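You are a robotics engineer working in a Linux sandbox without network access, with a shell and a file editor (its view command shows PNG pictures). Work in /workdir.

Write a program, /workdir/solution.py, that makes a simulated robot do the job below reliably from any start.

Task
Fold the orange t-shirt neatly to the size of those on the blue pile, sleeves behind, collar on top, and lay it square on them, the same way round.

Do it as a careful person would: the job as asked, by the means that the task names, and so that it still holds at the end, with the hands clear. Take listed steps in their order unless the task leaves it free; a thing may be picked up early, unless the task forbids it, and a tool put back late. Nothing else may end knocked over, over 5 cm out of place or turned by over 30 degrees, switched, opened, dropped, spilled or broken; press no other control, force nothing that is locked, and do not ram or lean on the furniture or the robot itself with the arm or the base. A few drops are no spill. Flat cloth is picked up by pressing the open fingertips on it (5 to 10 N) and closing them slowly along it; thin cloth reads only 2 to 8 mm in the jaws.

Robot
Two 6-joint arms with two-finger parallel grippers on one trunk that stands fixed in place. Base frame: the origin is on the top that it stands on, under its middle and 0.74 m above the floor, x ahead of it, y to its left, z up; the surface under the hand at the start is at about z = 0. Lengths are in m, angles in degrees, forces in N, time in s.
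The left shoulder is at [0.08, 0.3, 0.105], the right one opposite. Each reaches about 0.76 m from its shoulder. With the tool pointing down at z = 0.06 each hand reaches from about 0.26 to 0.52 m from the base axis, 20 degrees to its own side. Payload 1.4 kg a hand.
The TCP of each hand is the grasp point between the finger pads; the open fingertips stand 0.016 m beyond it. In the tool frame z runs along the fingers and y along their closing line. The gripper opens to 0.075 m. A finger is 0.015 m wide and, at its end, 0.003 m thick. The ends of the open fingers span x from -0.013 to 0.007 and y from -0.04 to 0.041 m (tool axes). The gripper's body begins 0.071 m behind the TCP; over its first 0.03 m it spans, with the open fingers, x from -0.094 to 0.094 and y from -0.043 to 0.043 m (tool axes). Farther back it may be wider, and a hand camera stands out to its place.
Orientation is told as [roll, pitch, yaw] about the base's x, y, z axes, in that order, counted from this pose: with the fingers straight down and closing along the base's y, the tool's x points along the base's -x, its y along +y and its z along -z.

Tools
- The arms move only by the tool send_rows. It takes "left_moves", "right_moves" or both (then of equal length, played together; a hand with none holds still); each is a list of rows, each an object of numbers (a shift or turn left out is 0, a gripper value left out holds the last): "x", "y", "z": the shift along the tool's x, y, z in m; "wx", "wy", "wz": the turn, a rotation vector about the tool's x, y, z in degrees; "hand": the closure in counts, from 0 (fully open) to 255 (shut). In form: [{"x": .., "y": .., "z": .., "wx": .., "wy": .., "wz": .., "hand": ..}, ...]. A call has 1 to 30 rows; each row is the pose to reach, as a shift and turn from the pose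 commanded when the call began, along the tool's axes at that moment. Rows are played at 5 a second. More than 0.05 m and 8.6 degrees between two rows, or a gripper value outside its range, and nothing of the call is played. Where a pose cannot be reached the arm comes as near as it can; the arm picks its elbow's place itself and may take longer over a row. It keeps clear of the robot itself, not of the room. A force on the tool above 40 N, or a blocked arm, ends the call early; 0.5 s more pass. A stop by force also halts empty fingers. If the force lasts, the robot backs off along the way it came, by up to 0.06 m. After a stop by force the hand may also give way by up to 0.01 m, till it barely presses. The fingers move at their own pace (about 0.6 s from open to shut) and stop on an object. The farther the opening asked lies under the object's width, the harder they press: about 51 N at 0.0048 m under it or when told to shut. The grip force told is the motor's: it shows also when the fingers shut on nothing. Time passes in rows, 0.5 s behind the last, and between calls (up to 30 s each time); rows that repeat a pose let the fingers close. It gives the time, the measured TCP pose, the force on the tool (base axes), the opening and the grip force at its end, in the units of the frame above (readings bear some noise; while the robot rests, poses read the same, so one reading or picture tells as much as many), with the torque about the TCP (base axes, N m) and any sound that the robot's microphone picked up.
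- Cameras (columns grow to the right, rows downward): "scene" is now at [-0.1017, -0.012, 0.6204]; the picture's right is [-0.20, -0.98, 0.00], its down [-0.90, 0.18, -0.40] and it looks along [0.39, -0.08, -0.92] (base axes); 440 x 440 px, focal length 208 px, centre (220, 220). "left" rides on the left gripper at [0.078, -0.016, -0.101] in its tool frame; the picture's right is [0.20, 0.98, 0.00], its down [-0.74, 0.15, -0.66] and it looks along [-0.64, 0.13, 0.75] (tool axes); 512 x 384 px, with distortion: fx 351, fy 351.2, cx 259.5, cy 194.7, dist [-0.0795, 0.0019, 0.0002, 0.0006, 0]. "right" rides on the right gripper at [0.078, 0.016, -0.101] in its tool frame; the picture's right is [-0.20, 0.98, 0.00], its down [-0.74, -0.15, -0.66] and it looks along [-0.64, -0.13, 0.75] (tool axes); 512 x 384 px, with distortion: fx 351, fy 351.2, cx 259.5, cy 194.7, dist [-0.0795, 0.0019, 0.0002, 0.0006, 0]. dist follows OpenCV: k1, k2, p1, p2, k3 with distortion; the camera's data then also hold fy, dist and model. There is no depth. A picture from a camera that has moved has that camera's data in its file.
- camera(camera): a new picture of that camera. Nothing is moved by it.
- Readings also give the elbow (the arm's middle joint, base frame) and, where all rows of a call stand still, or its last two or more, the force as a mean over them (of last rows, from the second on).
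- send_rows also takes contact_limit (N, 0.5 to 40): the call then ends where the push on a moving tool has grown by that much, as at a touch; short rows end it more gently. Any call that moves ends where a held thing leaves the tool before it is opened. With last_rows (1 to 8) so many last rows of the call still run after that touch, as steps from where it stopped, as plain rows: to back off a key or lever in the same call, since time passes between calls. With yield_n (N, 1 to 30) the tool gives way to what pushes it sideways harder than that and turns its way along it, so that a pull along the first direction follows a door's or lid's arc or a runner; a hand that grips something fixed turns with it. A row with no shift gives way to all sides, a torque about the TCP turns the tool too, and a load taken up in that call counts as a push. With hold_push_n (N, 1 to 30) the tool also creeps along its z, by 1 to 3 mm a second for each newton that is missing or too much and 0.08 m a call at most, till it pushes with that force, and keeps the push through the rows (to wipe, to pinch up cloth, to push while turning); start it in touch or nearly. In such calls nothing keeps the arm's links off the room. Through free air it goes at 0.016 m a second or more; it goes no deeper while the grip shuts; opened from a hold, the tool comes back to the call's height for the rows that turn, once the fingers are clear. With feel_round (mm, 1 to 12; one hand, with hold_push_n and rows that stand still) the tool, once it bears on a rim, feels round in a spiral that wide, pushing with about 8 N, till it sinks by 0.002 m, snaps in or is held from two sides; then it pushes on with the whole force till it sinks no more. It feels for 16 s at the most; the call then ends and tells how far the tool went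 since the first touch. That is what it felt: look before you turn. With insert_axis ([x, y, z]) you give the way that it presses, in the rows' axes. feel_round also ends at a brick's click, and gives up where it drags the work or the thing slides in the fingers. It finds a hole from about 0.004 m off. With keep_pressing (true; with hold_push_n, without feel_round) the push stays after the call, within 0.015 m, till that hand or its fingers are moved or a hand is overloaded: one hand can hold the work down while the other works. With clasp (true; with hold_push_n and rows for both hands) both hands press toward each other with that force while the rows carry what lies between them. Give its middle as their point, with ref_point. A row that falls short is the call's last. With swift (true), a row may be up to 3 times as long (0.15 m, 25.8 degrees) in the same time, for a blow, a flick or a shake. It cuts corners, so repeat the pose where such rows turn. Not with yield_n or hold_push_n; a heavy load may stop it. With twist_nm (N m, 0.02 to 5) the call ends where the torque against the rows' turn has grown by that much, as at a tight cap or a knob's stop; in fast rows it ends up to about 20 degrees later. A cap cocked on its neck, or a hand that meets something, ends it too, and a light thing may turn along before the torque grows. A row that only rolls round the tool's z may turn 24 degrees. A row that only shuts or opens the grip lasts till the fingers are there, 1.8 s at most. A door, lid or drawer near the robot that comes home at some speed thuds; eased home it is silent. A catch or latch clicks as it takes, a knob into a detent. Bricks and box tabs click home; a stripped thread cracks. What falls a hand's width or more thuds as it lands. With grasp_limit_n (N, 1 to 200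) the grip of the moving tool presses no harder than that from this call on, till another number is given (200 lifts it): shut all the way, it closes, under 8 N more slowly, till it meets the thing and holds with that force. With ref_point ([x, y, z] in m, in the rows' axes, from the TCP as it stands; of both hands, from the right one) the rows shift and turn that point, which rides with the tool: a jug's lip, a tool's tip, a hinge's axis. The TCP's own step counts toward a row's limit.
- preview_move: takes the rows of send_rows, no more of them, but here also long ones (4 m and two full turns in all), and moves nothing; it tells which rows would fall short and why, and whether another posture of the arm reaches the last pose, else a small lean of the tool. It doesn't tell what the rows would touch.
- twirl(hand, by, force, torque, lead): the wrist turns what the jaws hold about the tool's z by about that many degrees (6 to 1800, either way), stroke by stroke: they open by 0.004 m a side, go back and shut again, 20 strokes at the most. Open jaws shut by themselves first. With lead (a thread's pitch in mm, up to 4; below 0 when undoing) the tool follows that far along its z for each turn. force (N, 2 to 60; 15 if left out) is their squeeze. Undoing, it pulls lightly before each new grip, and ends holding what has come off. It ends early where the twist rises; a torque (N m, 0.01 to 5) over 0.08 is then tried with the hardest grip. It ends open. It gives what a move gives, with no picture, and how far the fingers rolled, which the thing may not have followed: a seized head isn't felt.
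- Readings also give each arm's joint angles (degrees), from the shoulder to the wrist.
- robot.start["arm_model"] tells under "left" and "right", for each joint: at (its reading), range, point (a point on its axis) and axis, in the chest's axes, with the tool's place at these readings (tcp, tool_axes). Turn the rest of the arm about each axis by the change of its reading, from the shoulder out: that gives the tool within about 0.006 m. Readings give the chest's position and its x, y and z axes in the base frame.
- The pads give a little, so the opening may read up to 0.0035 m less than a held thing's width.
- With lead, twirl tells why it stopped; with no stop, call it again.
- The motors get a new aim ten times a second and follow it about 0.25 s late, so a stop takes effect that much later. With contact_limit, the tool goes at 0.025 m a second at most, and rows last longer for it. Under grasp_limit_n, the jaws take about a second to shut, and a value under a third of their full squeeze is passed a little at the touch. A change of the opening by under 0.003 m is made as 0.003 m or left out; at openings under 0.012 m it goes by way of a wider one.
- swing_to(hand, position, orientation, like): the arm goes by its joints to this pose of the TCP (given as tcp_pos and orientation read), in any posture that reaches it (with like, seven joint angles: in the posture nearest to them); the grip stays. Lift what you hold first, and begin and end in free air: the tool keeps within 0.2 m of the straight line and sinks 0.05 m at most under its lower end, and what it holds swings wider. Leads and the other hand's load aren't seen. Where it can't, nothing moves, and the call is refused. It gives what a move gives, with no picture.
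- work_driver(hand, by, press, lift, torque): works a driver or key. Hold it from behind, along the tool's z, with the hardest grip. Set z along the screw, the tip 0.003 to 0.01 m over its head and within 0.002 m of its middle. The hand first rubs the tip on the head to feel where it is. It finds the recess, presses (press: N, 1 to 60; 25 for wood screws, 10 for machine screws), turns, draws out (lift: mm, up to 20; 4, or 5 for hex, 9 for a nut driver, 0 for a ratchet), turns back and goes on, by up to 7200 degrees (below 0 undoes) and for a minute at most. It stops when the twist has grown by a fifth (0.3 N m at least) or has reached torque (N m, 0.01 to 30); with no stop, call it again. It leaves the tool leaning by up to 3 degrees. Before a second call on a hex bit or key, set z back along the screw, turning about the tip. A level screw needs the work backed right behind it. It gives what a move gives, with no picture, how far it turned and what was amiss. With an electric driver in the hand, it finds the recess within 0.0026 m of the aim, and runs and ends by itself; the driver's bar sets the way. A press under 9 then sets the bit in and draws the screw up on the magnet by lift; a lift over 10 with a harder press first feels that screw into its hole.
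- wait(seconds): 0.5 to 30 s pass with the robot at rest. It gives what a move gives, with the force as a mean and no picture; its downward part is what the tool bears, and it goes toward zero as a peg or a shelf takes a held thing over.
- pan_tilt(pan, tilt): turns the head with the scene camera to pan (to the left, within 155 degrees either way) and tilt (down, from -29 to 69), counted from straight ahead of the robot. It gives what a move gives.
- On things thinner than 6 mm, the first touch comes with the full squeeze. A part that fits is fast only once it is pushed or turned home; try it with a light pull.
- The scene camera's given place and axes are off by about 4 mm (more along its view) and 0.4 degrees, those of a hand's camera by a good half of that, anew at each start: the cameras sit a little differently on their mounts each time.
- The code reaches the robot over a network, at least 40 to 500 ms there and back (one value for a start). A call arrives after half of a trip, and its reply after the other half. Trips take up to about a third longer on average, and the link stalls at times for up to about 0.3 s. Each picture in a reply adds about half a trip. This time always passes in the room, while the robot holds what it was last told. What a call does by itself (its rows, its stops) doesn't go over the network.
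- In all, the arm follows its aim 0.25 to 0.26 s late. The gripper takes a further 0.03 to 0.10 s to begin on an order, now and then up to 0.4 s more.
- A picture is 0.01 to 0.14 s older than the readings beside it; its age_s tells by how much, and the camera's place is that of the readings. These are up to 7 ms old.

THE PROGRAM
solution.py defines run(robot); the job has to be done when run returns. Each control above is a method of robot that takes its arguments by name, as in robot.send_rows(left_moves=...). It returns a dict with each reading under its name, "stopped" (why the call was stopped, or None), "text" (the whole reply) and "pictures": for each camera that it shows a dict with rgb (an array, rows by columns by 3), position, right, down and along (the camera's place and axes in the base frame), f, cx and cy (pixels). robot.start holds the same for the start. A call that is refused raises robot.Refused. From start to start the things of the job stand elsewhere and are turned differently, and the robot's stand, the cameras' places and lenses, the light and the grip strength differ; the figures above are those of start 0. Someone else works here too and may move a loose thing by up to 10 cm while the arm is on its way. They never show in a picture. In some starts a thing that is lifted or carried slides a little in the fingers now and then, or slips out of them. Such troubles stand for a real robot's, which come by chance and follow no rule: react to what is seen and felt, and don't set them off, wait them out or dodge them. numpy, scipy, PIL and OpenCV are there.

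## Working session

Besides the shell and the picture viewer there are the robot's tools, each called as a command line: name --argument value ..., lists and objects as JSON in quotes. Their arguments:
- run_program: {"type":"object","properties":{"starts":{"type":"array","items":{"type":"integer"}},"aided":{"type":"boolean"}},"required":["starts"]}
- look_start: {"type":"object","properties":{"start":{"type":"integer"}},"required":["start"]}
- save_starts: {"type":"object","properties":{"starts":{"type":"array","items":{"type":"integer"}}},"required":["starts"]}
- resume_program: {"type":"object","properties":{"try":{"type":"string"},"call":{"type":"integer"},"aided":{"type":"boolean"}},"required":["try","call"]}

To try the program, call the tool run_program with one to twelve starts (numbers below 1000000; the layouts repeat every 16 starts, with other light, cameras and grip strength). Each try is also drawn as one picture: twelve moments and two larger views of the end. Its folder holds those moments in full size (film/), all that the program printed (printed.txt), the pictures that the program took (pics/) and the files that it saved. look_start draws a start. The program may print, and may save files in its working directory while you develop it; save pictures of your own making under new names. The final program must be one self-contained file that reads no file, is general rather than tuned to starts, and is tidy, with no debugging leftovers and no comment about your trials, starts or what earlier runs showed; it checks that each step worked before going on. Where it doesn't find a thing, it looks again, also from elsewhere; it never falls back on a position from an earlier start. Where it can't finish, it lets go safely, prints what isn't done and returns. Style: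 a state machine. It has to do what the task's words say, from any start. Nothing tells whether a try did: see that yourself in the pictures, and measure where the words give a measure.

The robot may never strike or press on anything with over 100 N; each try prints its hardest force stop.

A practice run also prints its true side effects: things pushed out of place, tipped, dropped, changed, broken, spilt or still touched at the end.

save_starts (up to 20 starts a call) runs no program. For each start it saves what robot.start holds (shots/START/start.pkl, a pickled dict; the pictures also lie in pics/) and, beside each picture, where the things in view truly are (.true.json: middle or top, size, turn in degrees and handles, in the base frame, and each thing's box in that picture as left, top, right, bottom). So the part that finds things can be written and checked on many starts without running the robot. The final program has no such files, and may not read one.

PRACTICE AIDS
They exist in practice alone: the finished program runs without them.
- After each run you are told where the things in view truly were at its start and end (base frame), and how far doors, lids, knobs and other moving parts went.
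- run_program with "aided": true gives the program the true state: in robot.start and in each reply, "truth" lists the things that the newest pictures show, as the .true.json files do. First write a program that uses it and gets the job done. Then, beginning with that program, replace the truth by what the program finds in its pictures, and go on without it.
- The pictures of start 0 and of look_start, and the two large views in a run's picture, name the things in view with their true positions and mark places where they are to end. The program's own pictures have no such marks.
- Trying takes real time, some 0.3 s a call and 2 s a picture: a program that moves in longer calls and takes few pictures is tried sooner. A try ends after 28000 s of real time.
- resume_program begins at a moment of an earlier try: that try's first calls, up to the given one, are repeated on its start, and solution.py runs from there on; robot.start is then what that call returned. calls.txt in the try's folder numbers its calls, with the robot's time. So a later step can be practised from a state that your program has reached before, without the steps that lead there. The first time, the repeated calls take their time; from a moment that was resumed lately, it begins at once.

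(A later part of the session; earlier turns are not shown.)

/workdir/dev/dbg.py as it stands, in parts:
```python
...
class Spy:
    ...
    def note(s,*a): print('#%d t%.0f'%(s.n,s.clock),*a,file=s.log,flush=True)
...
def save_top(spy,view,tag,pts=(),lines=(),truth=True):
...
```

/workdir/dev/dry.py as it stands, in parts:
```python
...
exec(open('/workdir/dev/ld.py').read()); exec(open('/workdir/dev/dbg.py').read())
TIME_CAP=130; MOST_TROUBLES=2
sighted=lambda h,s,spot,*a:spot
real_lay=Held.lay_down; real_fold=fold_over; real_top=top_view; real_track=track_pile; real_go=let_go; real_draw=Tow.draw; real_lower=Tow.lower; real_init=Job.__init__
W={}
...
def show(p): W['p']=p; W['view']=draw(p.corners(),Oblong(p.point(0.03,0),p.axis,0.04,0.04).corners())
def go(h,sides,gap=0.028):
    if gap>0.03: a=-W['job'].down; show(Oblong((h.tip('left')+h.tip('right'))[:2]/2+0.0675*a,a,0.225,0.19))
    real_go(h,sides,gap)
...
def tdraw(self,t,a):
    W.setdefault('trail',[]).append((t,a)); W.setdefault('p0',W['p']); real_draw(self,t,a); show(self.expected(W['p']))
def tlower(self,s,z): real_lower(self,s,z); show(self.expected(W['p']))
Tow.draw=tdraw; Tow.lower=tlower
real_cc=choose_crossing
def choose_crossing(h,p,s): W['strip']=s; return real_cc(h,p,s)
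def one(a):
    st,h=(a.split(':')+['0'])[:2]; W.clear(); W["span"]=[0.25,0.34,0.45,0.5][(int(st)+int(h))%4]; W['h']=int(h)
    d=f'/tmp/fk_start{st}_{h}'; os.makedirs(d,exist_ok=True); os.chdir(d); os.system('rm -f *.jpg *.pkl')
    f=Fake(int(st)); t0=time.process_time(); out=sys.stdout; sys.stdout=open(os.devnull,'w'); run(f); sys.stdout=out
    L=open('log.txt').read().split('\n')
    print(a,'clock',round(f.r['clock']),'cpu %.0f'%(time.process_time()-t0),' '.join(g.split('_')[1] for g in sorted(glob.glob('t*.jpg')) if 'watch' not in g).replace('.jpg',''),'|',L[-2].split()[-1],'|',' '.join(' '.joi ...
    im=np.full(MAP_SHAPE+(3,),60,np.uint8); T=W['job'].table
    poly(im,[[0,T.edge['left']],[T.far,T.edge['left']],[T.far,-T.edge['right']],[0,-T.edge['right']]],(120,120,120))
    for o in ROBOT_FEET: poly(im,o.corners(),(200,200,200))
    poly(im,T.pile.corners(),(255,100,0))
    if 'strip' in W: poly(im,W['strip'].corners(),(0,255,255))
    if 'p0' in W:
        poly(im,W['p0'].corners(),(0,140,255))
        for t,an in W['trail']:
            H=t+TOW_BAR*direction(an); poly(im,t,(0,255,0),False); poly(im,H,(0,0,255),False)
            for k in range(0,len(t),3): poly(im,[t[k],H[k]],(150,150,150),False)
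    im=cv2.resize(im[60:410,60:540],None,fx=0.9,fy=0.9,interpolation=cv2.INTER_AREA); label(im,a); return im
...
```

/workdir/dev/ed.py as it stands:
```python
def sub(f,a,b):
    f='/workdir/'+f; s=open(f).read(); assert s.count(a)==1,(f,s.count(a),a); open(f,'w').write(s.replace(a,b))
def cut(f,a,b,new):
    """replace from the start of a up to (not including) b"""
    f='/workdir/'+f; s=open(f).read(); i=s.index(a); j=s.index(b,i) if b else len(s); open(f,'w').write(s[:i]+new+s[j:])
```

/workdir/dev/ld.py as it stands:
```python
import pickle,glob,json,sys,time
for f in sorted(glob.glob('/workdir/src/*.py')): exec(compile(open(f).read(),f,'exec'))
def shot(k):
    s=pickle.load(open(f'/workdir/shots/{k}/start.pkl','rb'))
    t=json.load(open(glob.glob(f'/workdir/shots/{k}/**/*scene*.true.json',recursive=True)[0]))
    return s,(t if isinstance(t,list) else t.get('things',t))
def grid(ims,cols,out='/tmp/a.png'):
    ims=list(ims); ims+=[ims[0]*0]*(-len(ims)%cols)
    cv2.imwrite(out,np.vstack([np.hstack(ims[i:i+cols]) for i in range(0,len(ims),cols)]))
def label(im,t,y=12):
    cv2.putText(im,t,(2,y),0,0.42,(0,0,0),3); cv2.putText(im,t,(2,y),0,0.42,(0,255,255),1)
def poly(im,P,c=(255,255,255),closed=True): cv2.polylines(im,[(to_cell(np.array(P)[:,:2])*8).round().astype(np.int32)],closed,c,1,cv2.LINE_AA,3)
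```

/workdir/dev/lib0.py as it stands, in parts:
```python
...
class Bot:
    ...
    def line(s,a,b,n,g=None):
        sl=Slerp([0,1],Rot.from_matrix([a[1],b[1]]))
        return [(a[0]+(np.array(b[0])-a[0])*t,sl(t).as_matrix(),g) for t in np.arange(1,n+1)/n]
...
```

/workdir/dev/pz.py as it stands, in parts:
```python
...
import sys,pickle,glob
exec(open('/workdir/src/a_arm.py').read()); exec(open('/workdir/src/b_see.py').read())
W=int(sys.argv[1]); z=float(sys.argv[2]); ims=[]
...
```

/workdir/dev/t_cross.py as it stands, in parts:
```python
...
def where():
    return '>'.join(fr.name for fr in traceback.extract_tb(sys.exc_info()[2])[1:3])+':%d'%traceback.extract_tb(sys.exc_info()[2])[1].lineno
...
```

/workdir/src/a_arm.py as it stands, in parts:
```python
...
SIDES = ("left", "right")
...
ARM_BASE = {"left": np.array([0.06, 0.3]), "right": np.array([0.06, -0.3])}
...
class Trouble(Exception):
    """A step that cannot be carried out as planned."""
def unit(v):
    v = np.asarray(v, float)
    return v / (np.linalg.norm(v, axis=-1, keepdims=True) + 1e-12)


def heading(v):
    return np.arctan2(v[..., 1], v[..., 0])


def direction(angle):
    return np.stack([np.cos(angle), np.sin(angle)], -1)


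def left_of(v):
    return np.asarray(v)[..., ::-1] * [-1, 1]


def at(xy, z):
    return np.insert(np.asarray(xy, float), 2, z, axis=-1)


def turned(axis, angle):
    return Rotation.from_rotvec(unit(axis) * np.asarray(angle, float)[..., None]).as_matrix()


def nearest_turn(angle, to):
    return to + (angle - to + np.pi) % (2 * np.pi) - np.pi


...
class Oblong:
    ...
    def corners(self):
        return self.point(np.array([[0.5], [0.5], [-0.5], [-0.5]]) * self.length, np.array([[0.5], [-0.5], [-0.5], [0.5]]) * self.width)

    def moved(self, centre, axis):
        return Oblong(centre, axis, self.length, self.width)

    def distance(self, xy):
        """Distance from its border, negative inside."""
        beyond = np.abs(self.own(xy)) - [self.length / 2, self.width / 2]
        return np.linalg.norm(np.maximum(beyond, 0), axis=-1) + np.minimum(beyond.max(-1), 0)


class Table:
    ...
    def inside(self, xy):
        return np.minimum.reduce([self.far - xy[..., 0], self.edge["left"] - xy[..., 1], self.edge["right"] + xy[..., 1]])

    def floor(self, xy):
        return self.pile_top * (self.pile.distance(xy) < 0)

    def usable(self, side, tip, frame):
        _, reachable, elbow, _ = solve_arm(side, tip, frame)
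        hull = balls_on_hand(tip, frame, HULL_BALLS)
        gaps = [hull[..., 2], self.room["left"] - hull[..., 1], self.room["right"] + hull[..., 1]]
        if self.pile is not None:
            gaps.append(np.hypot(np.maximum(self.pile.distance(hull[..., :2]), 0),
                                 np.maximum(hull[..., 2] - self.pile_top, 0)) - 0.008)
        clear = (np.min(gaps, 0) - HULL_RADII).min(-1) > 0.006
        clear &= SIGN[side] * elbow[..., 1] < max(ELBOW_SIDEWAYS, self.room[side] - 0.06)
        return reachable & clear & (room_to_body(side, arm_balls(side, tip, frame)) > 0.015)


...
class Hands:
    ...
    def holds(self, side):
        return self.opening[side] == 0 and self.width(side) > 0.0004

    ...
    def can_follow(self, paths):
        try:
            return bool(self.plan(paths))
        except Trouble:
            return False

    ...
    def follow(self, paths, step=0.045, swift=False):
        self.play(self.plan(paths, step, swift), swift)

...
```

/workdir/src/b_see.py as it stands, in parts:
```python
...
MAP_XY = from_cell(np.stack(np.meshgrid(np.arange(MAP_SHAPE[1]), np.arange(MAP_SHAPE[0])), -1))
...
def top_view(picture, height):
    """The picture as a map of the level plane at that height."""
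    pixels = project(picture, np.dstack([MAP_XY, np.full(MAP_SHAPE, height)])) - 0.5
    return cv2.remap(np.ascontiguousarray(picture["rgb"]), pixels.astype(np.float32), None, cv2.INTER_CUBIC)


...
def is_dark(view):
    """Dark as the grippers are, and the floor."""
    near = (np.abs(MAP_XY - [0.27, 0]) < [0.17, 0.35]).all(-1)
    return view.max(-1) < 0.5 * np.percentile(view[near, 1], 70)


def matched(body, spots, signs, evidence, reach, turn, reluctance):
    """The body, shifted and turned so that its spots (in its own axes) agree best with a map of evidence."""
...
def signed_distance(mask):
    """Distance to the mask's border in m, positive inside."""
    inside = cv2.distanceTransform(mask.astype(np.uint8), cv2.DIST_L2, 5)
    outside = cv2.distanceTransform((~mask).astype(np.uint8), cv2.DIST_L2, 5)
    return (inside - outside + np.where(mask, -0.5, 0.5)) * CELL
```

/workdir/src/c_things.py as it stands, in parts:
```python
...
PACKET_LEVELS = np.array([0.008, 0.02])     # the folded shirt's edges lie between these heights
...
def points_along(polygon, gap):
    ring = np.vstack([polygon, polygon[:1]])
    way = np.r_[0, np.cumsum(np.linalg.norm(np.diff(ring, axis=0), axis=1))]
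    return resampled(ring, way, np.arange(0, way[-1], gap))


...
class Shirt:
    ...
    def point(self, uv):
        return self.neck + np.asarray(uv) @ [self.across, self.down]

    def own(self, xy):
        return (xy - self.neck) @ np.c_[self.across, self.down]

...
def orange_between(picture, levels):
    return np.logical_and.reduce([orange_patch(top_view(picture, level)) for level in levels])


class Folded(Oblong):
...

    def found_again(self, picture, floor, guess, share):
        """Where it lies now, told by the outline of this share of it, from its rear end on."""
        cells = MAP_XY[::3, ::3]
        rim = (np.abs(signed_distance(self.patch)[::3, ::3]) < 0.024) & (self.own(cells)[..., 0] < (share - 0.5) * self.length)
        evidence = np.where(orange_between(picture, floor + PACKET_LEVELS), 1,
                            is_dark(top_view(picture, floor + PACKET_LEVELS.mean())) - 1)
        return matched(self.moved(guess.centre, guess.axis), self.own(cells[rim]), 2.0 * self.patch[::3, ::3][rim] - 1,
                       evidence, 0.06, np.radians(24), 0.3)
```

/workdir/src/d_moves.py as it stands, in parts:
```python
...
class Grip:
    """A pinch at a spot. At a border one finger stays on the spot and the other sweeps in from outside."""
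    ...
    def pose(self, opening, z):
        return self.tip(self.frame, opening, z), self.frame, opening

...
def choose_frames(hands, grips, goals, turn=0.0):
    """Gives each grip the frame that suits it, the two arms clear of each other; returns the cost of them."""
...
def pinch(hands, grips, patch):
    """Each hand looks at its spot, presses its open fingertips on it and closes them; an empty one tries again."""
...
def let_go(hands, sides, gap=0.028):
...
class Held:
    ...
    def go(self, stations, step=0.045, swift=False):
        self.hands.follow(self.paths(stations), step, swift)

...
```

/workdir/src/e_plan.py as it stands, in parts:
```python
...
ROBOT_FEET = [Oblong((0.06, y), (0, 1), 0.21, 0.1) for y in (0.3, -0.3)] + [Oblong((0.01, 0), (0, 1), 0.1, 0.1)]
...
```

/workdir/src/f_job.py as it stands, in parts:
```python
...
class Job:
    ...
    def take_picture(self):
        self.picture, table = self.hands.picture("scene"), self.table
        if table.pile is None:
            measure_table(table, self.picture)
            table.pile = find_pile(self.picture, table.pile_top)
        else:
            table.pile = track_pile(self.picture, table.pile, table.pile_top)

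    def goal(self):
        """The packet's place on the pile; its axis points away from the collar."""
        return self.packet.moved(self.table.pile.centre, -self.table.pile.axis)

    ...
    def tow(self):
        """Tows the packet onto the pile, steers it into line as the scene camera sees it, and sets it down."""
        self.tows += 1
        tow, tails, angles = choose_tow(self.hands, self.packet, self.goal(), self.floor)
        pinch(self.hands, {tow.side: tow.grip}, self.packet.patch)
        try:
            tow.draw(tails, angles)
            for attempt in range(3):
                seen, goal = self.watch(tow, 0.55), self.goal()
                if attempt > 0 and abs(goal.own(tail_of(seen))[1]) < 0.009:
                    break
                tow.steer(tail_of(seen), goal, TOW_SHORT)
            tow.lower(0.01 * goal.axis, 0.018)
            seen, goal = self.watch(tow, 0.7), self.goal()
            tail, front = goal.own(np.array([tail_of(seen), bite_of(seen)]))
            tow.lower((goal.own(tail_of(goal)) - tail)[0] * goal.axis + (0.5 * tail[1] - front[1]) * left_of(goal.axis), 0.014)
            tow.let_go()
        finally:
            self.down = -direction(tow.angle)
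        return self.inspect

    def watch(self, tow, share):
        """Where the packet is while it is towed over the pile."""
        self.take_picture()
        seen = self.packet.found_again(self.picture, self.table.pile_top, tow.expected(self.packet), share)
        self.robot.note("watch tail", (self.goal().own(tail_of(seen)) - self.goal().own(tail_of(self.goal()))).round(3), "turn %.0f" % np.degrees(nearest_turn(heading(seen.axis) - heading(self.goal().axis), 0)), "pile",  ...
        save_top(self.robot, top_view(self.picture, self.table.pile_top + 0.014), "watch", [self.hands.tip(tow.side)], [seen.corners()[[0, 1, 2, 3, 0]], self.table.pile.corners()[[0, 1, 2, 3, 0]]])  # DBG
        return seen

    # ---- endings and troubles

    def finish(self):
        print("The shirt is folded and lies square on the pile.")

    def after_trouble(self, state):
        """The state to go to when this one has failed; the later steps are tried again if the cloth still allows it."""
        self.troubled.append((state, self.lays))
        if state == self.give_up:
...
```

View /tmp/a.png

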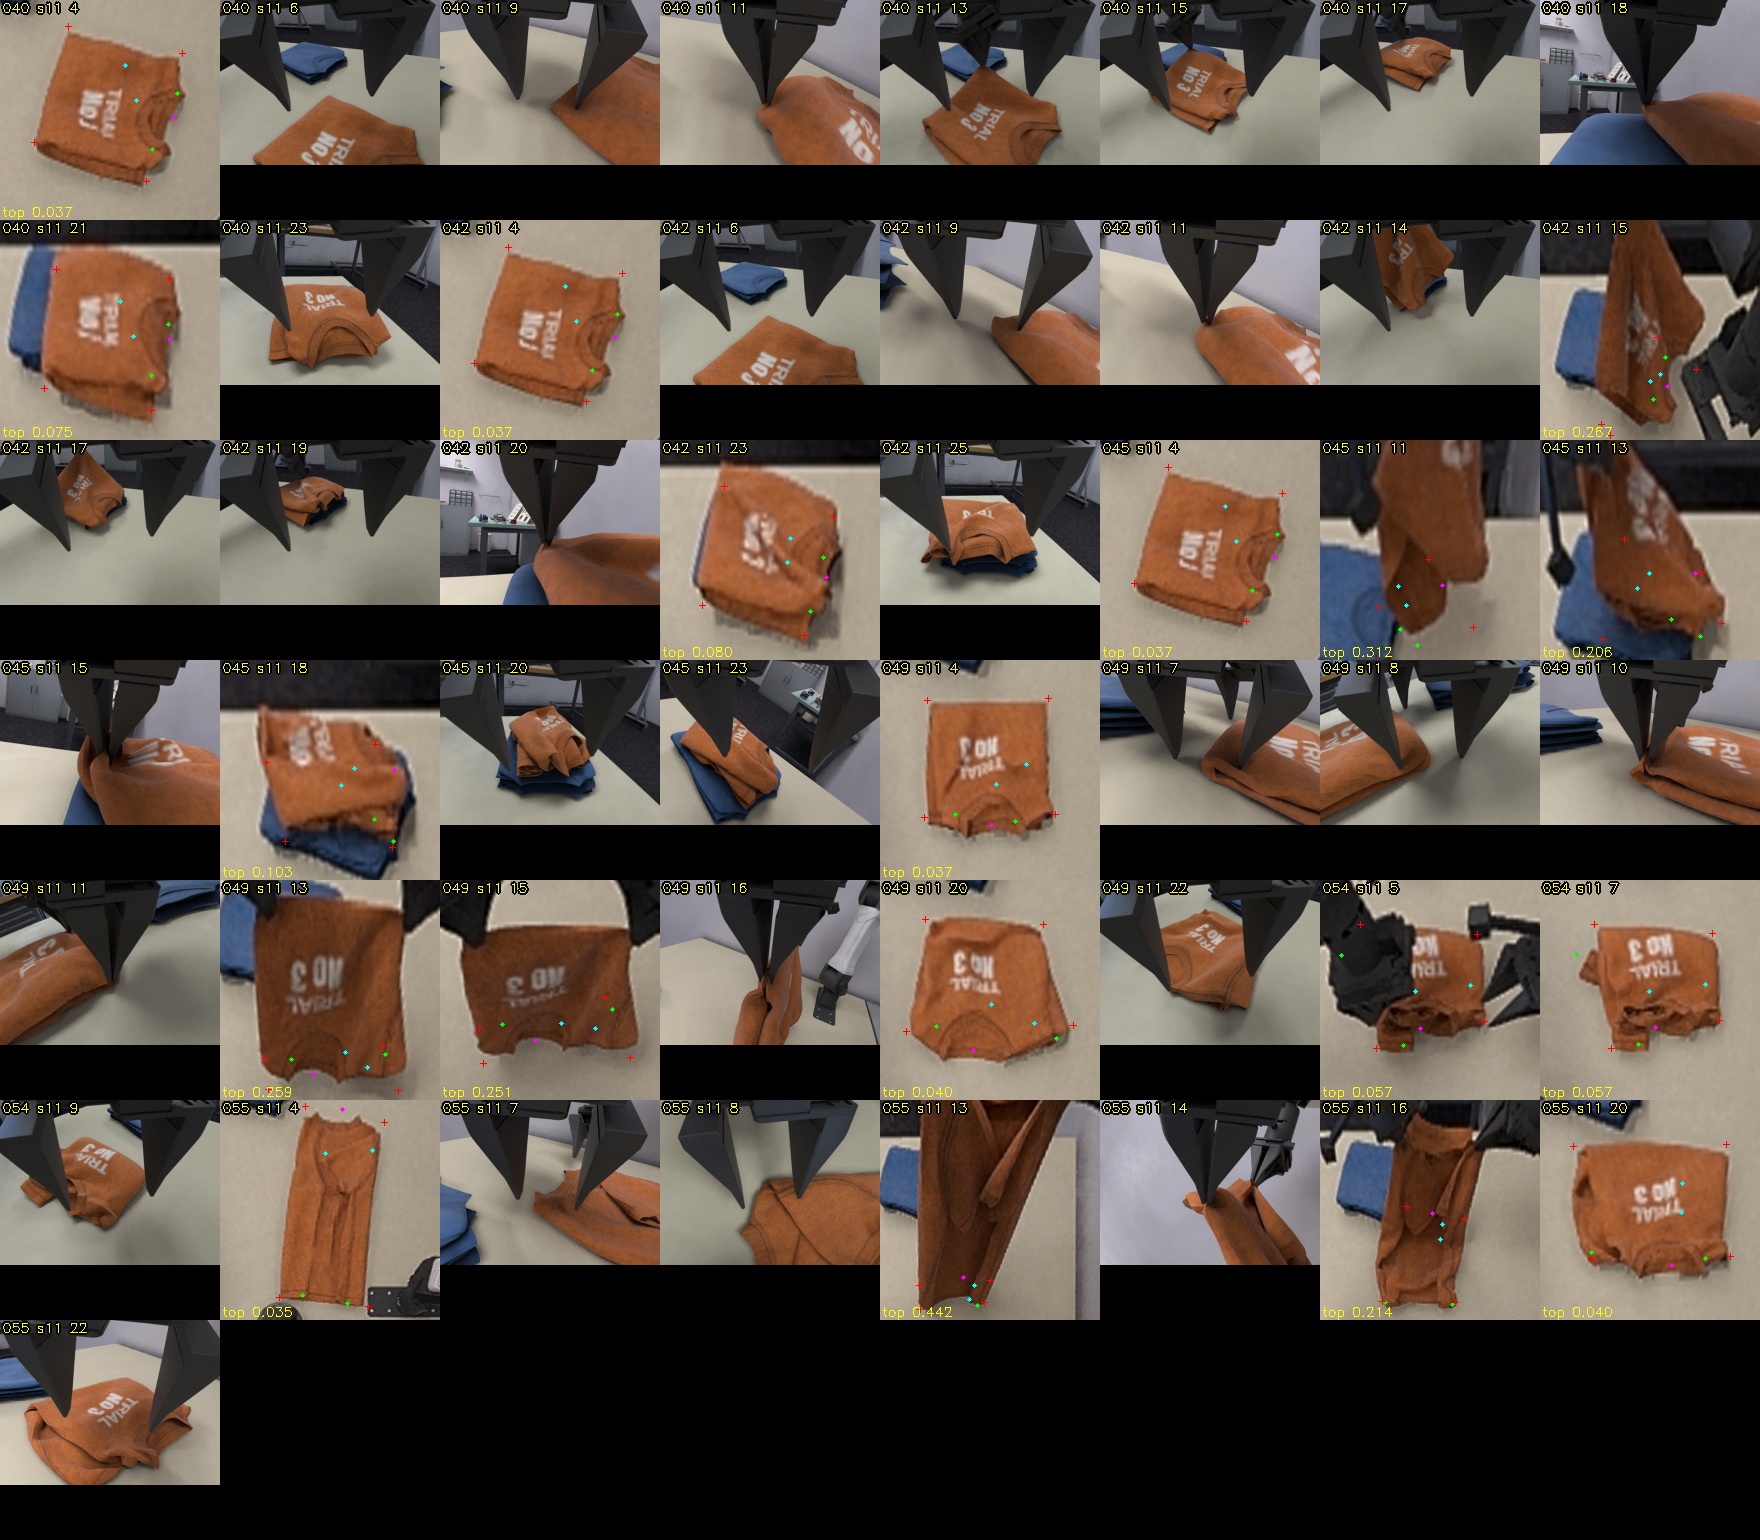

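```bash
cd /workdir; head -5 runs/081_start33/calls.txt | cut -c1-200; wc -l runs/07[0-24-9]_start33/calls.txt runs/08[01]_start33/calls.txt; for r in 070 072 074 075 076 077 078 079 080 081; do echo $r $(head -1 runs/${r}_start33/log.txt | cut -c1-60) $(stat -c %y runs/${r}_start33/log.txt | cut -c12-19); done; tail -32 runs/081_start33/calls.txt | cut -c1-100; cat dev/end0.py dev/common.py | head -80; awk '/^def run/{p=1;buf=""} p{buf=buf"\n"$0} END{print buf}' runs/040_start11/solution.py | cut -c1-210
```

```text
1 1.5 s pan_tilt
2 2.5 s send_rows
3 3.9 s swing_to
4 5.2 s swing_to
5 5.3 s camera
  125 runs/070_start33/calls.txt
  148 runs/071_start33/calls.txt
  111 runs/072_start33/calls.txt
  129 runs/074_start33/calls.txt
  132 runs/075_start33/calls.txt
  142 runs/076_start33/calls.txt
  131 runs/077_start33/calls.txt
  131 runs/078_start33/calls.txt
  167 runs/079_start33/calls.txt
  150 runs/080_start33/calls.txt
  150 runs/081_start33/calls.txt
 1516 total
070 1 send_rows t185.4 w0 L [0.3842, 0.3097, 0.3444] F[-0.8, 0 06:25:20
072 1 send_rows t185.4 w0 L [0.3842, 0.3097, 0.3444] F[-0.8, 0 06:37:23
074 1 send_rows t185.4 w0 L [0.3842, 0.3097, 0.3444] F[-0.8, 0 06:49:13
075 1 send_rows t185.4 w0 L [0.3842, 0.3097, 0.3444] F[-0.8, 0 06:54:54
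076 1 send_rows t185.4 w1 L [0.3842, 0.3097, 0.3444] F[-0.8, 0 07:01:39
077 1 send_rows t185.4 w1 L [0.3842, 0.3097, 0.3444] F[-0.8, 0 07:06:20
078 1 send_rows t185.4 w1 L [0.3842, 0.3097, 0.3444] F[-0.8, 0 07:09:22
079 1 send_rows t220.0 w0 L [0.3845, 0.3095, 0.3471] F[0.4, 0. 07:17:42
080 1 send_rows t220.0 w1 L [0.3845, 0.3095, 0.3471] F[0.4, 0. 07:26:45
081 1 send_rows t220.0 w1 L [0.3845, 0.3095, 0.3471] F[0.4, 0. 07:29:41
119 210.0 s send_rows
120 210.2 s camera
121 212.1 s send_rows
122 213.5 s send_rows
123 213.7 s camera
124 215.4 s send_rows
125 215.5 s camera
126 217.2 s send_rows
127 218.9 s send_rows
128 219.1 s camera
129 220.0 s send_rows
130 220.8 s swing_to
131 221.7 s swing_to
132 221.8 s camera
133 230.3 s send_rows
134 231.4 s send_rows
135 231.5 s camera
136 233.3 s send_rows
137 235.9 s send_rows
138 241.4 s send_rows
139 241.5 s camera
140 244.4 s send_rows
141 244.6 s camera
142 245.8 s send_rows
143 245.9 s camera
144 247.0 s send_rows
145 247.1 s camera
146 250.2 s send_rows
147 252.0 s send_rows
148 252.1 s camera
149 253.8 s send_rows
150 253.9 s camera
TIME_CAP=1e9
def begin(robot):
    robot=Spy(robot); job=Job(robot); view=job.look(); return robot,job,job.hands,view
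def shoulder_grips(job,view,toward,left_on_left):
    patch=orange_patch(view); strip=enclosing_oblong(MAP_XY[patch][::3],toward)
    job.robot.note('strip',strip.centre,np.degrees(heading(strip.axis)),strip.length,strip.width)
    grips={}
    for side in SIDES:
        k=SIGN[side]*(1 if left_on_left else -1)
        grips[side]=Grip(strip.point(strip.length/2-0.047,k*(strip.width/2-0.024)),-direction(heading(strip.axis)+k*np.radians(20)),opening=0.046,slack=15)
    save_top(job.robot,view,'strip',[g.spot for g in grips.values()])
    return strip,grips,patch
def peek(hands,side,target,dist=0.3,elev=45,shoot=True):
    az=azimuth(side,target); look=at(np.cos(np.radians(elev))*direction(az),-np.sin(np.radians(elev)))
    tip,frame=wrist_pose(side,np.array(target)-(dist-0.14)*look+[0,0,0.04],np.radians(-elev-35))
    hands.follow({side:[(tip,frame,FULL_OPENING)]},0.12,swift=True)
    if shoot: hands.picture(side)
def rigid(hands,sides):
    """returns path maker: moves the held points as one body; pose = (middle, z, turn)"""
    tips={s:hands.tip(s)[:2] for s in sides}; mid=np.mean(list(tips.values()),0); F={s:hands.aim[s][1] for s in sides}
    def paths(poses,spread=0.003):
        return {s:[(at(m+(turned([0,0,1],t)@at((tips[s]-mid)+spread*unit(tips[s]-mid),0))[:2],z),turned([0,0,1],t)@F[s],None) for m,z,t in poses] for s in sides}
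    return mid,paths
def comb(hands,sides,way):
    hands.follow({s:[(hands.tip(s)+at(way*q,z),None,o) for q,z,o in ((0,0,0.),(0,0,0.025),(0,0,0.025),(0.012,0.002,0.025),(0.025,0.012,0.025),(0.035,0.05,0.025),(0.035,0.08,0.025))] for s in sides})
def packet_of(job,toward,h=0.012):
    job.look(); view=top_view(job.picture,h); patch=orange_patch(view); p=enclosing_oblong(MAP_XY[patch][::3],toward)
    job.robot.note('packet',p.centre.round(3),np.degrees(heading(p.axis)).round(),'%.3f x %.3f fill %.2f'%(p.length,p.width,patch.sum()*CELL**2/p.length/p.width))
    save_top(job.robot,view,'packet',[],[[p.point(a*p.length/2,b*p.width/2) for a,b in ((1,1),(1,-1),(-1,-1),(-1,1),(1,1))]])
    return p,patch
A=np.array
PARK={s:(at([0.30,ARM_BASE[s][1]*1.1],0.22),tool_frame(0.,np.radians(25))) for s in SIDES}
def park(H):
    H.follow({s:[(*PARK[s],None)] for s in SIDES},step=0.1,swift=True)
def look(H,h=0.008):
    pic=H.robot.camera(camera='scene')['pictures']['scene']; return top_view(pic,h)
def descr(F): return 'yaw%.0f tilt%.0f lean%.0f'%(np.degrees(heading(F[:2,1])-np.pi/2),np.degrees(np.arcsin(-F[2,0])),np.degrees(np.arcsin(F[2,1])))
def resync(robot,here=False,pile=(0.587,0.073,165)):
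    robot=Spy(robot)
    robot.start=robot.wait(seconds=0.5)
    T=Table(); T.pile=Oblong(pile[:2],direction(np.radians(pile[2]+90)),0.229,0.189)
    H=Hands(robot,T)
    for s in SIDES:
        if here: H.swing(s,*H.measured(s)); H.opening[s]=0. if robot.start[s+'_grip_force']>3 else H.width(s)
        else: H.swing(s,*PARK[s])
    return robot,H
def peek(H,side,target,dist=0.2,elev=35):
    "move that hand so that its camera looks at the target, take a picture"
    cam=A([0.078,0.016*(1 if side=='right' else -1),-0.101]); along=A([-0.64,0.13*(-1 if side=='right' else 1),0.75])
    az=heading(target[:2]-ARM_BASE[side]); best=None
    for yaw in az+np.radians([0,-15,15,-30,30,-45,45]):
        F=tool_frame(yaw,np.radians(50-elev)); al=F@along
        tip=target-al*dist-F@cam+F[:,2]*0.016
        tip=tip+[0,0,max(0,0.08-tip[2])]
        if H.table.usable(side,tip,F): break
    H.follow({side:[(tip,F,0.075)]},step=0.08,swift=True)
    H.robot.camera(camera=side)
def let_go(H,sides,gap=0.02):
    P={s:H.aim[s] for s in sides}
    H.follow({s:[(Q+[0,0,0.002],G,gap),(Q-G[:,2]*0.01+[0,0,0.002],G,gap),(Q-G[:,2]*0.035,G,gap),(Q-G[:,2]*0.05+[0,0,0.03],G,gap)] for s,(Q,G) in P.items()})
def rail(H,Y,frames,pts,**k):
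    "both hands along the same x,z track; pts: (x,z,pitch)"
    H.follow({s:[(A([x,Y[s],z])+frames[s][1],turned([0,-1,0],np.radians(p))@frames[s][0],None) for x,z,p in pts] for s in SIDES},**k)
def grasp_options(H,side,xy,close,slack=20,lean=0.,z=0.0):
    "close: unit vector (inward for an edge); lean>0 puts the outer finger lower"
    dev,flip,tilt=(g.ravel() for g in np.meshgrid(np.radians(np.arange(-slack,slack+1,10)),(-1,1),np.radians(np.arange(-40,51,5)),indexing='ij'))
    F=turned(-at(left_of(close),0),lean)@tool_frame(heading(close)+dev+flip*np.pi/2,tilt)
    ok=H.table.usable(side,at(xy,z),F)&H.table.usable(side,at(xy,z+0.04),F)
    j=solve_arm(side,at(xy,z),F)[0]
    cost=2*tilt**2+np.abs(tilt)*0.3+np.abs(dev)+0.03*j[:,5]**4
    return F[ok],cost[ok]
def choose2(H,T,slack=20,lean=0.,z=0.,keep=False):
    "T: side->(xy,close); a hand not in T stays"
    O={s:grasp_options(H,s,*T[s],slack,lean,z) if s in T else (H.aim[s][1][None],np.zeros(1)) for s in SIDES}
    if keep:
        for s in T: k=O[s][0][:,:,1]@H.aim[s][1][:,1]>0; O[s]=(O[s][0][k],O[s][1][k])
    if not len(O['left'][1])*len(O['right'][1]): raise Trouble('no grasp')
    B={s:arm_balls(s,np.tile(at(T[s][0],z+0.02) if s in T else H.tip(s),(len(O[s][0]),1)),O[s][0]) for s in SIDES}
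    room=room_between(B['left'][:,None],B['right'][None])
    c=O['left'][1][:,None]+O['right'][1]+60*np.maximum(0,0.022-room); i,j=np.unravel_index(c.argmin(),c.shape)

def run(robot):
    robot,H=resync(robot)
    try:
        pile=H.table.pile; v=look(H,0.015)
        c,a,L,W=rect_of(v,pile.axis) if 'fk' not in os.getcwd() else (A([0.32,-0.13]),direction(4.4),0.21,0.195)
        robot.note(c,np.degrees(heading(a)),L,W)
        P=Oblong(c,a,L,W); corner=P.point(-L/2,W/2); d=unit(corner-c)
        held=corner-d*0.04
        peek(H,"right",A([0.52,-0.02,0.03]),dist=0.42,elev=30)
        F=choose2(H,{'left':(held+d*0.02,-d)},slack=10,lean=np.radians(4))['left']
        pinch4(H,{'left':(held,-d,F)},op=0.05,z=-0.006,cams=True)
        goal=pile.point(-pile.length/2+0.008,pile.width/2)-d*0.03
        G=tool_frame(np.radians(-30),np.radians(38))
        H.follow({'left':[(at(held+d*0.02,0.05),F,None),(at(held+d*0.06,0.085),F,None)]},step=0.03)
        robot.camera(camera='right')
        H.follow({'left':[(at((held+goal)/2+d*0.02,0.085),F,None)]},step=0.03)
        robot.camera(camera='right')
        H.follow({'left':[(at(goal-d*0.02,0.078),G,None),(at(goal,0.062),G,None)]},step=0.03)
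        robot.camera(camera='right');robot.camera(camera='left')
        let_go(H,['left'],0.025)
        park(H); look(H); peek(H,'right',A([0.58,0.07,0.05]),dist=0.33,elev=40)
    except Exception as e:
        robot.note('EXC',traceback.format_exc()); print('EXC',e)
```

```bash
cd /workdir; cp -r src src_082; cat > src/e_tow.py <<'E'


# ---------------------------------------------------------------- towing the folded shirt onto the pile

TOW_BITE = 0.047                            # from a corner of the closed end to the hand
TOW_BAR = 0.16                              # from the hand back to the point that follows like a trailer's axle
TOW_BOW = 0.045                             # over the pile the hand leaves the straight way by this much at most
TOW_STOPS = (0.2, 0.12, 0.055, 0.008)       # this far before its place the packet is looked at
UPRIGHT = [0, 0, 1]


def drawbar(packet, corner):
    """The hand's spot at this corner of the closed end, with the packet's diagonal for an axis."""
    tip = packet.point(packet.length / 2, corner * packet.width / 2)
    return packet.moved(tip - TOW_BITE * unit(tip - packet.centre), tip - packet.centre)


def trailing(packet, corner, spots, angles):
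    """The packet as it lies when the hand is at these spots and its diagonal has these headings."""
    bar = drawbar(packet, corner)
    return packet.moved(spots - np.linalg.norm(bar.centre - packet.centre) * direction(angles),
                        direction(angles + heading(packet.axis) - heading(bar.axis)))


def drawn(spot, angle, to):
    """The diagonal's heading when the hand has gone on a little."""
    return nearest_turn(heading(to - spot + TOW_BAR * direction(angle)), angle)


def steered(spot, angle, goal, short):
    """The hand's spots and the headings till that far before the goal, on a bow that brings the rear into line."""
    (start, aside), spots, angles = np.moveaxis(goal.own(spot), -1, 0), [spot], [angle]
    step = np.maximum(-short - start, 0) / 8
    for k in range(1, 9):
        rest, rear = -start - k * step, aside - TOW_BAR * np.sin(angles[-1] - heading(goal.axis))
        bow = np.clip(0.8 * rest, 0, TOW_BOW)
        wanted = np.clip(-rear / np.expm1(np.maximum(rest - 0.02, 0.03) / TOW_BAR), -bow, bow)
        aside = aside + np.clip(wanted - aside, -step, step)
        spots.append(goal.point(-rest[..., None], aside[..., None]))
        angles.append(drawn(spots[-2], angles[-1], spots[-1]))
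    return np.stack(spots[1:], -2), np.stack(angles[1:], -1)


def tow_ways(table, packet, goal, corner):
    """Ways to the pile's corner and from there to the goal: their costs, the hand's spots and the headings."""
    start, end = drawbar(packet, corner), drawbar(goal, corner)
    entry = goal.point(-goal.length / 2, -corner * goal.width / 2)
    lead, trail, first, last = (values.reshape(-1, 1, 1) for values in np.meshgrid(
        np.linspace(0.04, 0.4, 5), np.linspace(0.04, 0.4, 5), np.radians(np.arange(-80, 81, 20)), np.radians(np.arange(-90, 91, 15))))
    knots = [start.centre, start.centre + lead * direction(heading(start.axis) + first[..., 0]),
             entry - trail * direction(heading(end.axis) + last[..., 0]), entry]
    t = np.linspace(0, 1, 21)[:, None]
    spots = (1 - t) ** 3 * knots[0] + 3 * t * (1 - t) ** 2 * knots[1] + 3 * t ** 2 * (1 - t) * knots[2] + t ** 3 * knots[3]
    angles = np.full(spots.shape[:2], heading(start.axis))
    for k in range(1, len(t)):
        angles[:, k] = drawn(spots[:, k - 1], angles[:, k - 1], spots[:, k])
    skew = nearest_turn(angles[:, -1] - heading(end.axis), 0)
    spots, angles = (np.concatenate(parts, 1) for parts in zip((spots, angles), steered(spots[:, -1], angles[:, -1], end, 0.0)))
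    steps = np.diff(spots, axis=1)
    lengths, sideways = np.linalg.norm(steps, axis=-1), np.abs(nearest_turn(heading(steps) - angles[:, :-1], 0))
    costs = (lengths * (0.5 + 3 * sideways ** 4)).sum(1) + 2 * skew ** 2 + 30 * nearest_turn(angles[:, -1] - heading(end.axis), 0) ** 2
    lying = trailing(packet, corner, spots[..., None, :], angles[..., None])
    rim = packet.own(points_along(packet.corners(), 0.05))
    rim, free = lying.point(rim[:, :1], rim[:, 1:]), np.linalg.norm(rim - packet.own(start.centre), axis=1) > 0.09
    costs += 30 * np.maximum(0, 0.005 - np.min([foot.distance(rim) for foot in ROBOT_FEET], 0)).max((1, 2))
    costs += 20 * np.maximum(0, -0.015 - table.inside(rim[:, :len(t)])).max((1, 2))
    costs += 40 * np.maximum(0, 0.015 - table.pile.distance(rim[:, :len(t), free])).max((1, 2))
    return costs, spots, angles


class Tow:
    """One hand that holds a corner of the packet's closed end raised, so that the rest of it trails flat behind."""

    def __init__(self, hands, side, packet, corner):
        self.hands, self.side, self.packet, self.corner = hands, side, packet, corner
        bar, self.top = drawbar(packet, corner), hands.table.pile_top
        self.grip = Grip(bar.centre, -bar.axis, opening=0.055, slack=15, floor=hands.table.floor(bar.centre))
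        self.first = self.angle = heading(bar.axis)

    def path(self, spots, angles, lift=0.032):
        """The hand's poses: low over the table, and that high over the pile."""
        heights = np.interp(self.hands.table.pile.distance(spots), (-0.04, 0, 0.05, 0.1), self.top + np.array([lift, 0.04, 0.04, -0.005]))
        return {self.side: [(at(spot, z), turned(UPRIGHT, angle - self.first) @ self.grip.frame, None)
                            for spot, z, angle in zip(spots, heights, angles)]}

    def spot(self):
        return self.hands.tip(self.side)[:2]

    def draw(self, spots, angles):
        try:
            self.hands.follow(self.path(spots, angles), step=0.03)
        finally:
            self.angle = angles[np.linalg.norm(spots - self.spot(), axis=1).argmin()]
        if not self.hands.holds(self.side):
            raise Trouble("the shirt slipped out of the fingers")

    def expected(self):
        """Where the packet should be, going by the hand."""
        return trailing(self.packet, self.corner, self.spot(), self.angle)

    def steer(self, seen, goal, short):
        """Draws the packet on from where it is seen, till that far before the goal."""
        bar = drawbar(seen, self.corner)
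        spots, angles = steered(bar.centre, nearest_turn(heading(bar.axis), self.angle), drawbar(goal, self.corner), short)
        self.draw(spots + self.spot() - bar.centre, angles)

    def set_down(self, seen, goal):
        """Lowers the corner so that the packet's middle comes to the goal's, and lets it go."""
        bar = drawbar(seen, self.corner)
        ahead, aside = bar.own(goal.centre) - bar.own(seen.centre)
        spot = self.spot() + max(ahead, 0) * bar.axis + np.clip(aside, -0.015, 0.015) * left_of(bar.axis)
        frame = self.hands.aim[self.side][1]
        self.hands.follow({self.side: [(at(spot, self.top + 0.014), frame, None)]}, step=0.015)
        let_go(self.hands, [self.side], gap=0.035)


def choose_tow(hands, packet, goal):
    """The hand's hold and its way to the pile: the best that an arm can do."""
    options = []
    for corner in (-1, 1):
        costs, spots, angles = tow_ways(hands.table, packet, goal, corner)
        for side in SIDES:
            reach = np.linalg.norm(spots - ARM_BASE[side], axis=-1)
            strain = 20 * np.maximum(0, 0.17 - reach) + 10 * np.maximum(0, reach - 0.47) + 20 * np.maximum(0, 0.14 - spots[..., 0])
            totals = costs + strain.max(1) + strain.mean(1)
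            options += [(totals[k], side, corner, spots[k], angles[k]) for k in totals.argsort()[:40:8]]
    for cost, side, corner, spots, angles in sorted(options, key=lambda option: option[0]):
        tow = Tow(hands, side, packet, corner)
        try:
            choose_frames(hands, {side: tow.grip}, {side: spots}, angles - angles[0])
        except Trouble:
            continue
        if hands.can_follow({side: [tow.grip.pose(0, 0.12)] + tow.path(spots, angles, 0.014)[side]}):
            count = 1 + np.argmax(np.linalg.norm(spots - spots[-1], axis=1) < TOW_STOPS[0] + 0.02)
            hands.robot.note("tow", side, corner, "cost %.1f" % cost, "headings", np.degrees(angles[[0, 20, -1]]).round(), count)  # DBG
            return tow, spots[:count], angles[:count]
    raise Trouble("no hand can tow the shirt to the pile")
E
cat dev/ed.py; python3 - <<'E'
exec(open('/workdir/dev/ed.py').read())
cut('f_job','        tow, tails, angles = choose_tow','    # ---- endings','''        tow, spots, angles = choose_tow(self.hands, self.packet, self.goal())
        pinch(self.hands, {tow.side: tow.grip}, self.packet.patch)
        try:
            tow.draw(spots, angles)
            for short in TOW_STOPS[1:]:
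                tow.steer(self.watch(tow), self.goal(), short)
            tow.set_down(self.watch(tow), self.goal())
        finally:
            self.down = -tow.expected().axis
        return self.inspect

    def watch(self, tow):
        """Where the packet is while it is towed over the pile."""
        self.take_picture()
        seen = self.packet.found_again(self.picture, self.table.drape(MAP_XY), tow.expected(), tow.grip.spot)
        self.robot.note("watch off", self.goal().own(seen.centre).round(3), "turn %.0f" % np.degrees(nearest_turn(heading(seen.axis) - heading(self.goal().axis), 0)), "exp", self.goal().own(tow.expected().centre).round(3), "%.0f" % np.degrees(nearest_turn(heading(tow.expected().axis) - heading(self.goal().axis), 0)), "pile", self.table.pile.centre.round(3))  # DBG
        save_top(self.robot, top_view(self.picture, self.table.drape(MAP_XY) + 0.014), "watch", [self.hands.tip(tow.side)], [seen.corners()[[0, 1, 2, 3, 0]], self.table.pile.corners()[[0, 1, 2, 3, 0]]])  # DBG
        return seen

''')
sub('a_arm','''    def usable(self''','''    def drape(self, xy):
        """The height of what lies over the pile and slopes down beside it."""
        return self.pile_top * np.interp(self.pile.distance(xy), (0, 0.06), (1, 0))

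    def usable(self''')
cut('c_things','    def found_again','        return matched(self.moved','''    def found_again(self, picture, floor, guess, held):
        """Where it lies now, told by its outline, less the part round the spot at which it is held."""
        cells = MAP_XY[::3, ::3]
        rim = (np.abs(signed_distance(self.patch)[::3, ::3]) < 0.024) & (np.linalg.norm(cells - held, axis=-1) > 0.09)
        evidence = np.where(orange_between(picture, [floor + level for level in PACKET_LEVELS]), 1,
                            is_dark(top_view(picture, floor + PACKET_LEVELS.mean())) - 1)
''')
E
```

```text
def sub(f,a,b):
    f='/workdir/'+f; s=open(f).read(); assert s.count(a)==1,(f,s.count(a),a); open(f,'w').write(s.replace(a,b))
def cut(f,a,b,new):
    """replace from the start of a up to (not including) b"""
    f='/workdir/'+f; s=open(f).read(); i=s.index(a); j=s.index(b,i) if b else len(s); open(f,'w').write(s[:i]+new+s[j:])Traceback (most recent call last):
  File "<stdin>", line 2, in <module>
  File "<string>", line 5, in cut
FileNotFoundError: [Errno 2] No such file or directory: '/workdir/f_job'
```

```bash
cd /workdir; cat > dev/ed.py <<'E'
import glob
def _p(f): return '/workdir/'+f if '.' in f else glob.glob('/workdir/src/'+f+'*.py')[0]
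def sub(f,a,b):
    f=_p(f); s=open(f).read(); assert s.count(a)==1,(f,s.count(a),a); open(f,'w').write(s.replace(a,b))
def cut(f,a,b,new):
    """replace from the start of a up to (not including) b"""
    f=_p(f); s=open(f).read(); i=s.index(a); j=s.index(b,i) if b else len(s); open(f,'w').write(s[:i]+new+s[j:])
E
python3 - <<'E'
exec(open('/workdir/dev/ed.py').read())
cut('f_job','        tow, tails, angles = choose_tow','    # ---- endings','''        tow, spots, angles = choose_tow(self.hands, self.packet, self.goal())
        pinch(self.hands, {tow.side: tow.grip}, self.packet.patch)
        try:
            tow.draw(spots, angles)
            for short in TOW_STOPS[1:]:
                tow.steer(self.watch(tow), self.goal(), short)
            tow.set_down(self.watch(tow), self.goal())
        finally:
            self.down = -tow.expected().axis
        return self.inspect

    def watch(self, tow):
        """Where the packet is while it is towed over the pile."""
        self.take_picture()
        seen = self.packet.found_again(self.picture, self.table.drape(MAP_XY), tow.expected(), tow.grip.spot)
        self.robot.note("watch off", self.goal().own(seen.centre).round(3), "turn %.0f" % np.degrees(nearest_turn(heading(seen.axis) - heading(self.goal().axis), 0)), "exp", self.goal().own(tow.expected().centre).round(3), "%.0f" % np.degrees(nearest_turn(heading(tow.expected().axis) - heading(self.goal().axis), 0)), "pile", self.table.pile.centre.round(3))  # DBG
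        save_top(self.robot, top_view(self.picture, self.table.drape(MAP_XY) + 0.014), "watch", [self.hands.tip(tow.side)], [seen.corners()[[0, 1, 2, 3, 0]], self.table.pile.corners()[[0, 1, 2, 3, 0]]])  # DBG
        return seen

''')
sub('a_arm','''    def usable(self''','''    def drape(self, xy):
        """The height of what lies over the pile and slopes down beside it."""
        return self.pile_top * np.interp(self.pile.distance(xy), (0, 0.06), (1, 0))

    def usable(self''')
cut('c_things','    def found_again','        return matched(self.moved','''    def found_again(self, picture, floor, guess, held):
        """Where it lies now, told by its outline, less the part round the spot at which it is held."""
        cells = MAP_XY[::3, ::3]
        rim = (np.abs(signed_distance(self.patch)[::3, ::3]) < 0.024) & (np.linalg.norm(cells - held, axis=-1) > 0.09)
        evidence = np.where(orange_between(picture, [floor + level for level in PACKET_LEVELS]), 1,
                            is_dark(top_view(picture, floor + PACKET_LEVELS.mean())) - 1)
''')
cut('dev/dry.py','def tlower','real_cc=','Tow.draw=tdraw\n')
sub('dev/dry.py','; real_lower=Tow.lower','')
sub('dev/dry.py',"show(self.expected(W['p']))","show(self.expected())")
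sub('dev/dry.py',"if gap>0.03:","if gap>0.03 and len(sides)==2:")
sub('dev/dry.py',"H=t+TOW_BAR*direction(an);","H=t; t=H-TOW_BAR*direction(an);")
E
sed -i 's/^TIME_CAP=130/TIME_CAP=150/' dev/dry.py; time python3 dev/dry.py 1:5 4:5 8:5 11:5 13:5 15:5 0:5 7:5
```

```text
1:5 clock 154 cpu 26 spre turn21 turn30 fold second strip crossed packet packet | finish | crossing cost 0.7 advance 0.19 room 0.030 (-1, 1) tilts [15, 19, 5, 18] tow right -1 cost 4.1 headings [-164. -73. -50.] 23
4:5 clock 190 cpu 39 spre turn03 turn12 fold second strip crossed packet packet packet packet | assess | crossing cost 0.5 advance 0.13 room 0.031 (-1, 1) tilts [20, 5, 33, 5] tow left -1 cost 3.6 headings [ 75. 89. 137.] 23 tow left -1 cost 34.1 headings [ 135. -102. -194.] 1 tow left -1 cost 34.0 headings [ 135. -102. -194.] 1
8:5 clock 108 cpu 27 spre turn21 turn30 fold second strip strip | | | crossing cost 4.1 advance 0.16 room 0.032 (-1, 1) tilts [35, 3, 15, 33] crossing cost 4.1 advance 0.16 room 0.032 (-1, 1) tilts [35, 3, 15, 33] 
     TROUBLE the arms would come too near each other
11:5 clock 127 cpu 30 spre turn12 fold second strip crossed packet packet | finish | crossing cost 0.5 advance 0.10 room 0.030 (-1, 1) tilts [20, 5, 34, 5] tow left -1 cost 3.8 headings [83. 23. 33.] 22
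13:5 clock 193 cpu 35 spre turn32 turn30 fold second strip crossed packet packet packet packet | assess | crossing cost 0.7 advance 0.13 room 0.024 (-1, 1) tilts [5, 16, 23, 16] tow left -1 cost 9.8 headings [-143. -80. -27.] 23 tow right 1 cost 33.8 headings [ 52. -184. -276.] 1 tow right 1 cost 33.0 headings [ 50. -185. -277.] 1
15:5 clock 187 cpu 36 spre turn21 turn30 fold second strip crossed packet packet packet packet | assess | crossing cost 1.3 advance 0.16 room 0.032 (-1, 1) tilts [15, 20, 18, 25] tow right -1 cost 4.6 headings [-150. -106. -49.] 23 tow right 1 cost 32.5 headings [ 31. -204. -296.] 1 tow right 1 cost 32.2 headings [ 31. -204. -296.] 1
0:5 clock 149 cpu 35 spre turn03 turn12 fold second strip crossed packet packet | finish | crossing cost 1.0 advance 0.13 room 0.031 (-1, 1) tilts [20, 15, 38, 15] tow left -1 cost 6.6 headings [ 77. 122. 167.] 23
7:5 clock 167 cpu 31 spre turn30 fold second strip crossed packet packet packet packet | assess | crossing cost 0.5 advance 0.13 room 0.031 (-1, 1) tilts [5, 20, 14, 19] tow right -1 cost 3.1 headings [-157. -87. -40.] 23 tow right 1 cost 34.1 headings [ 39. -198. -290.] 1 tow right 1 cost 33.1 headings [ 36. -199. -291.] 1
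real	2m18.178s
user	4m7.359s
sys	0m12.749s
```

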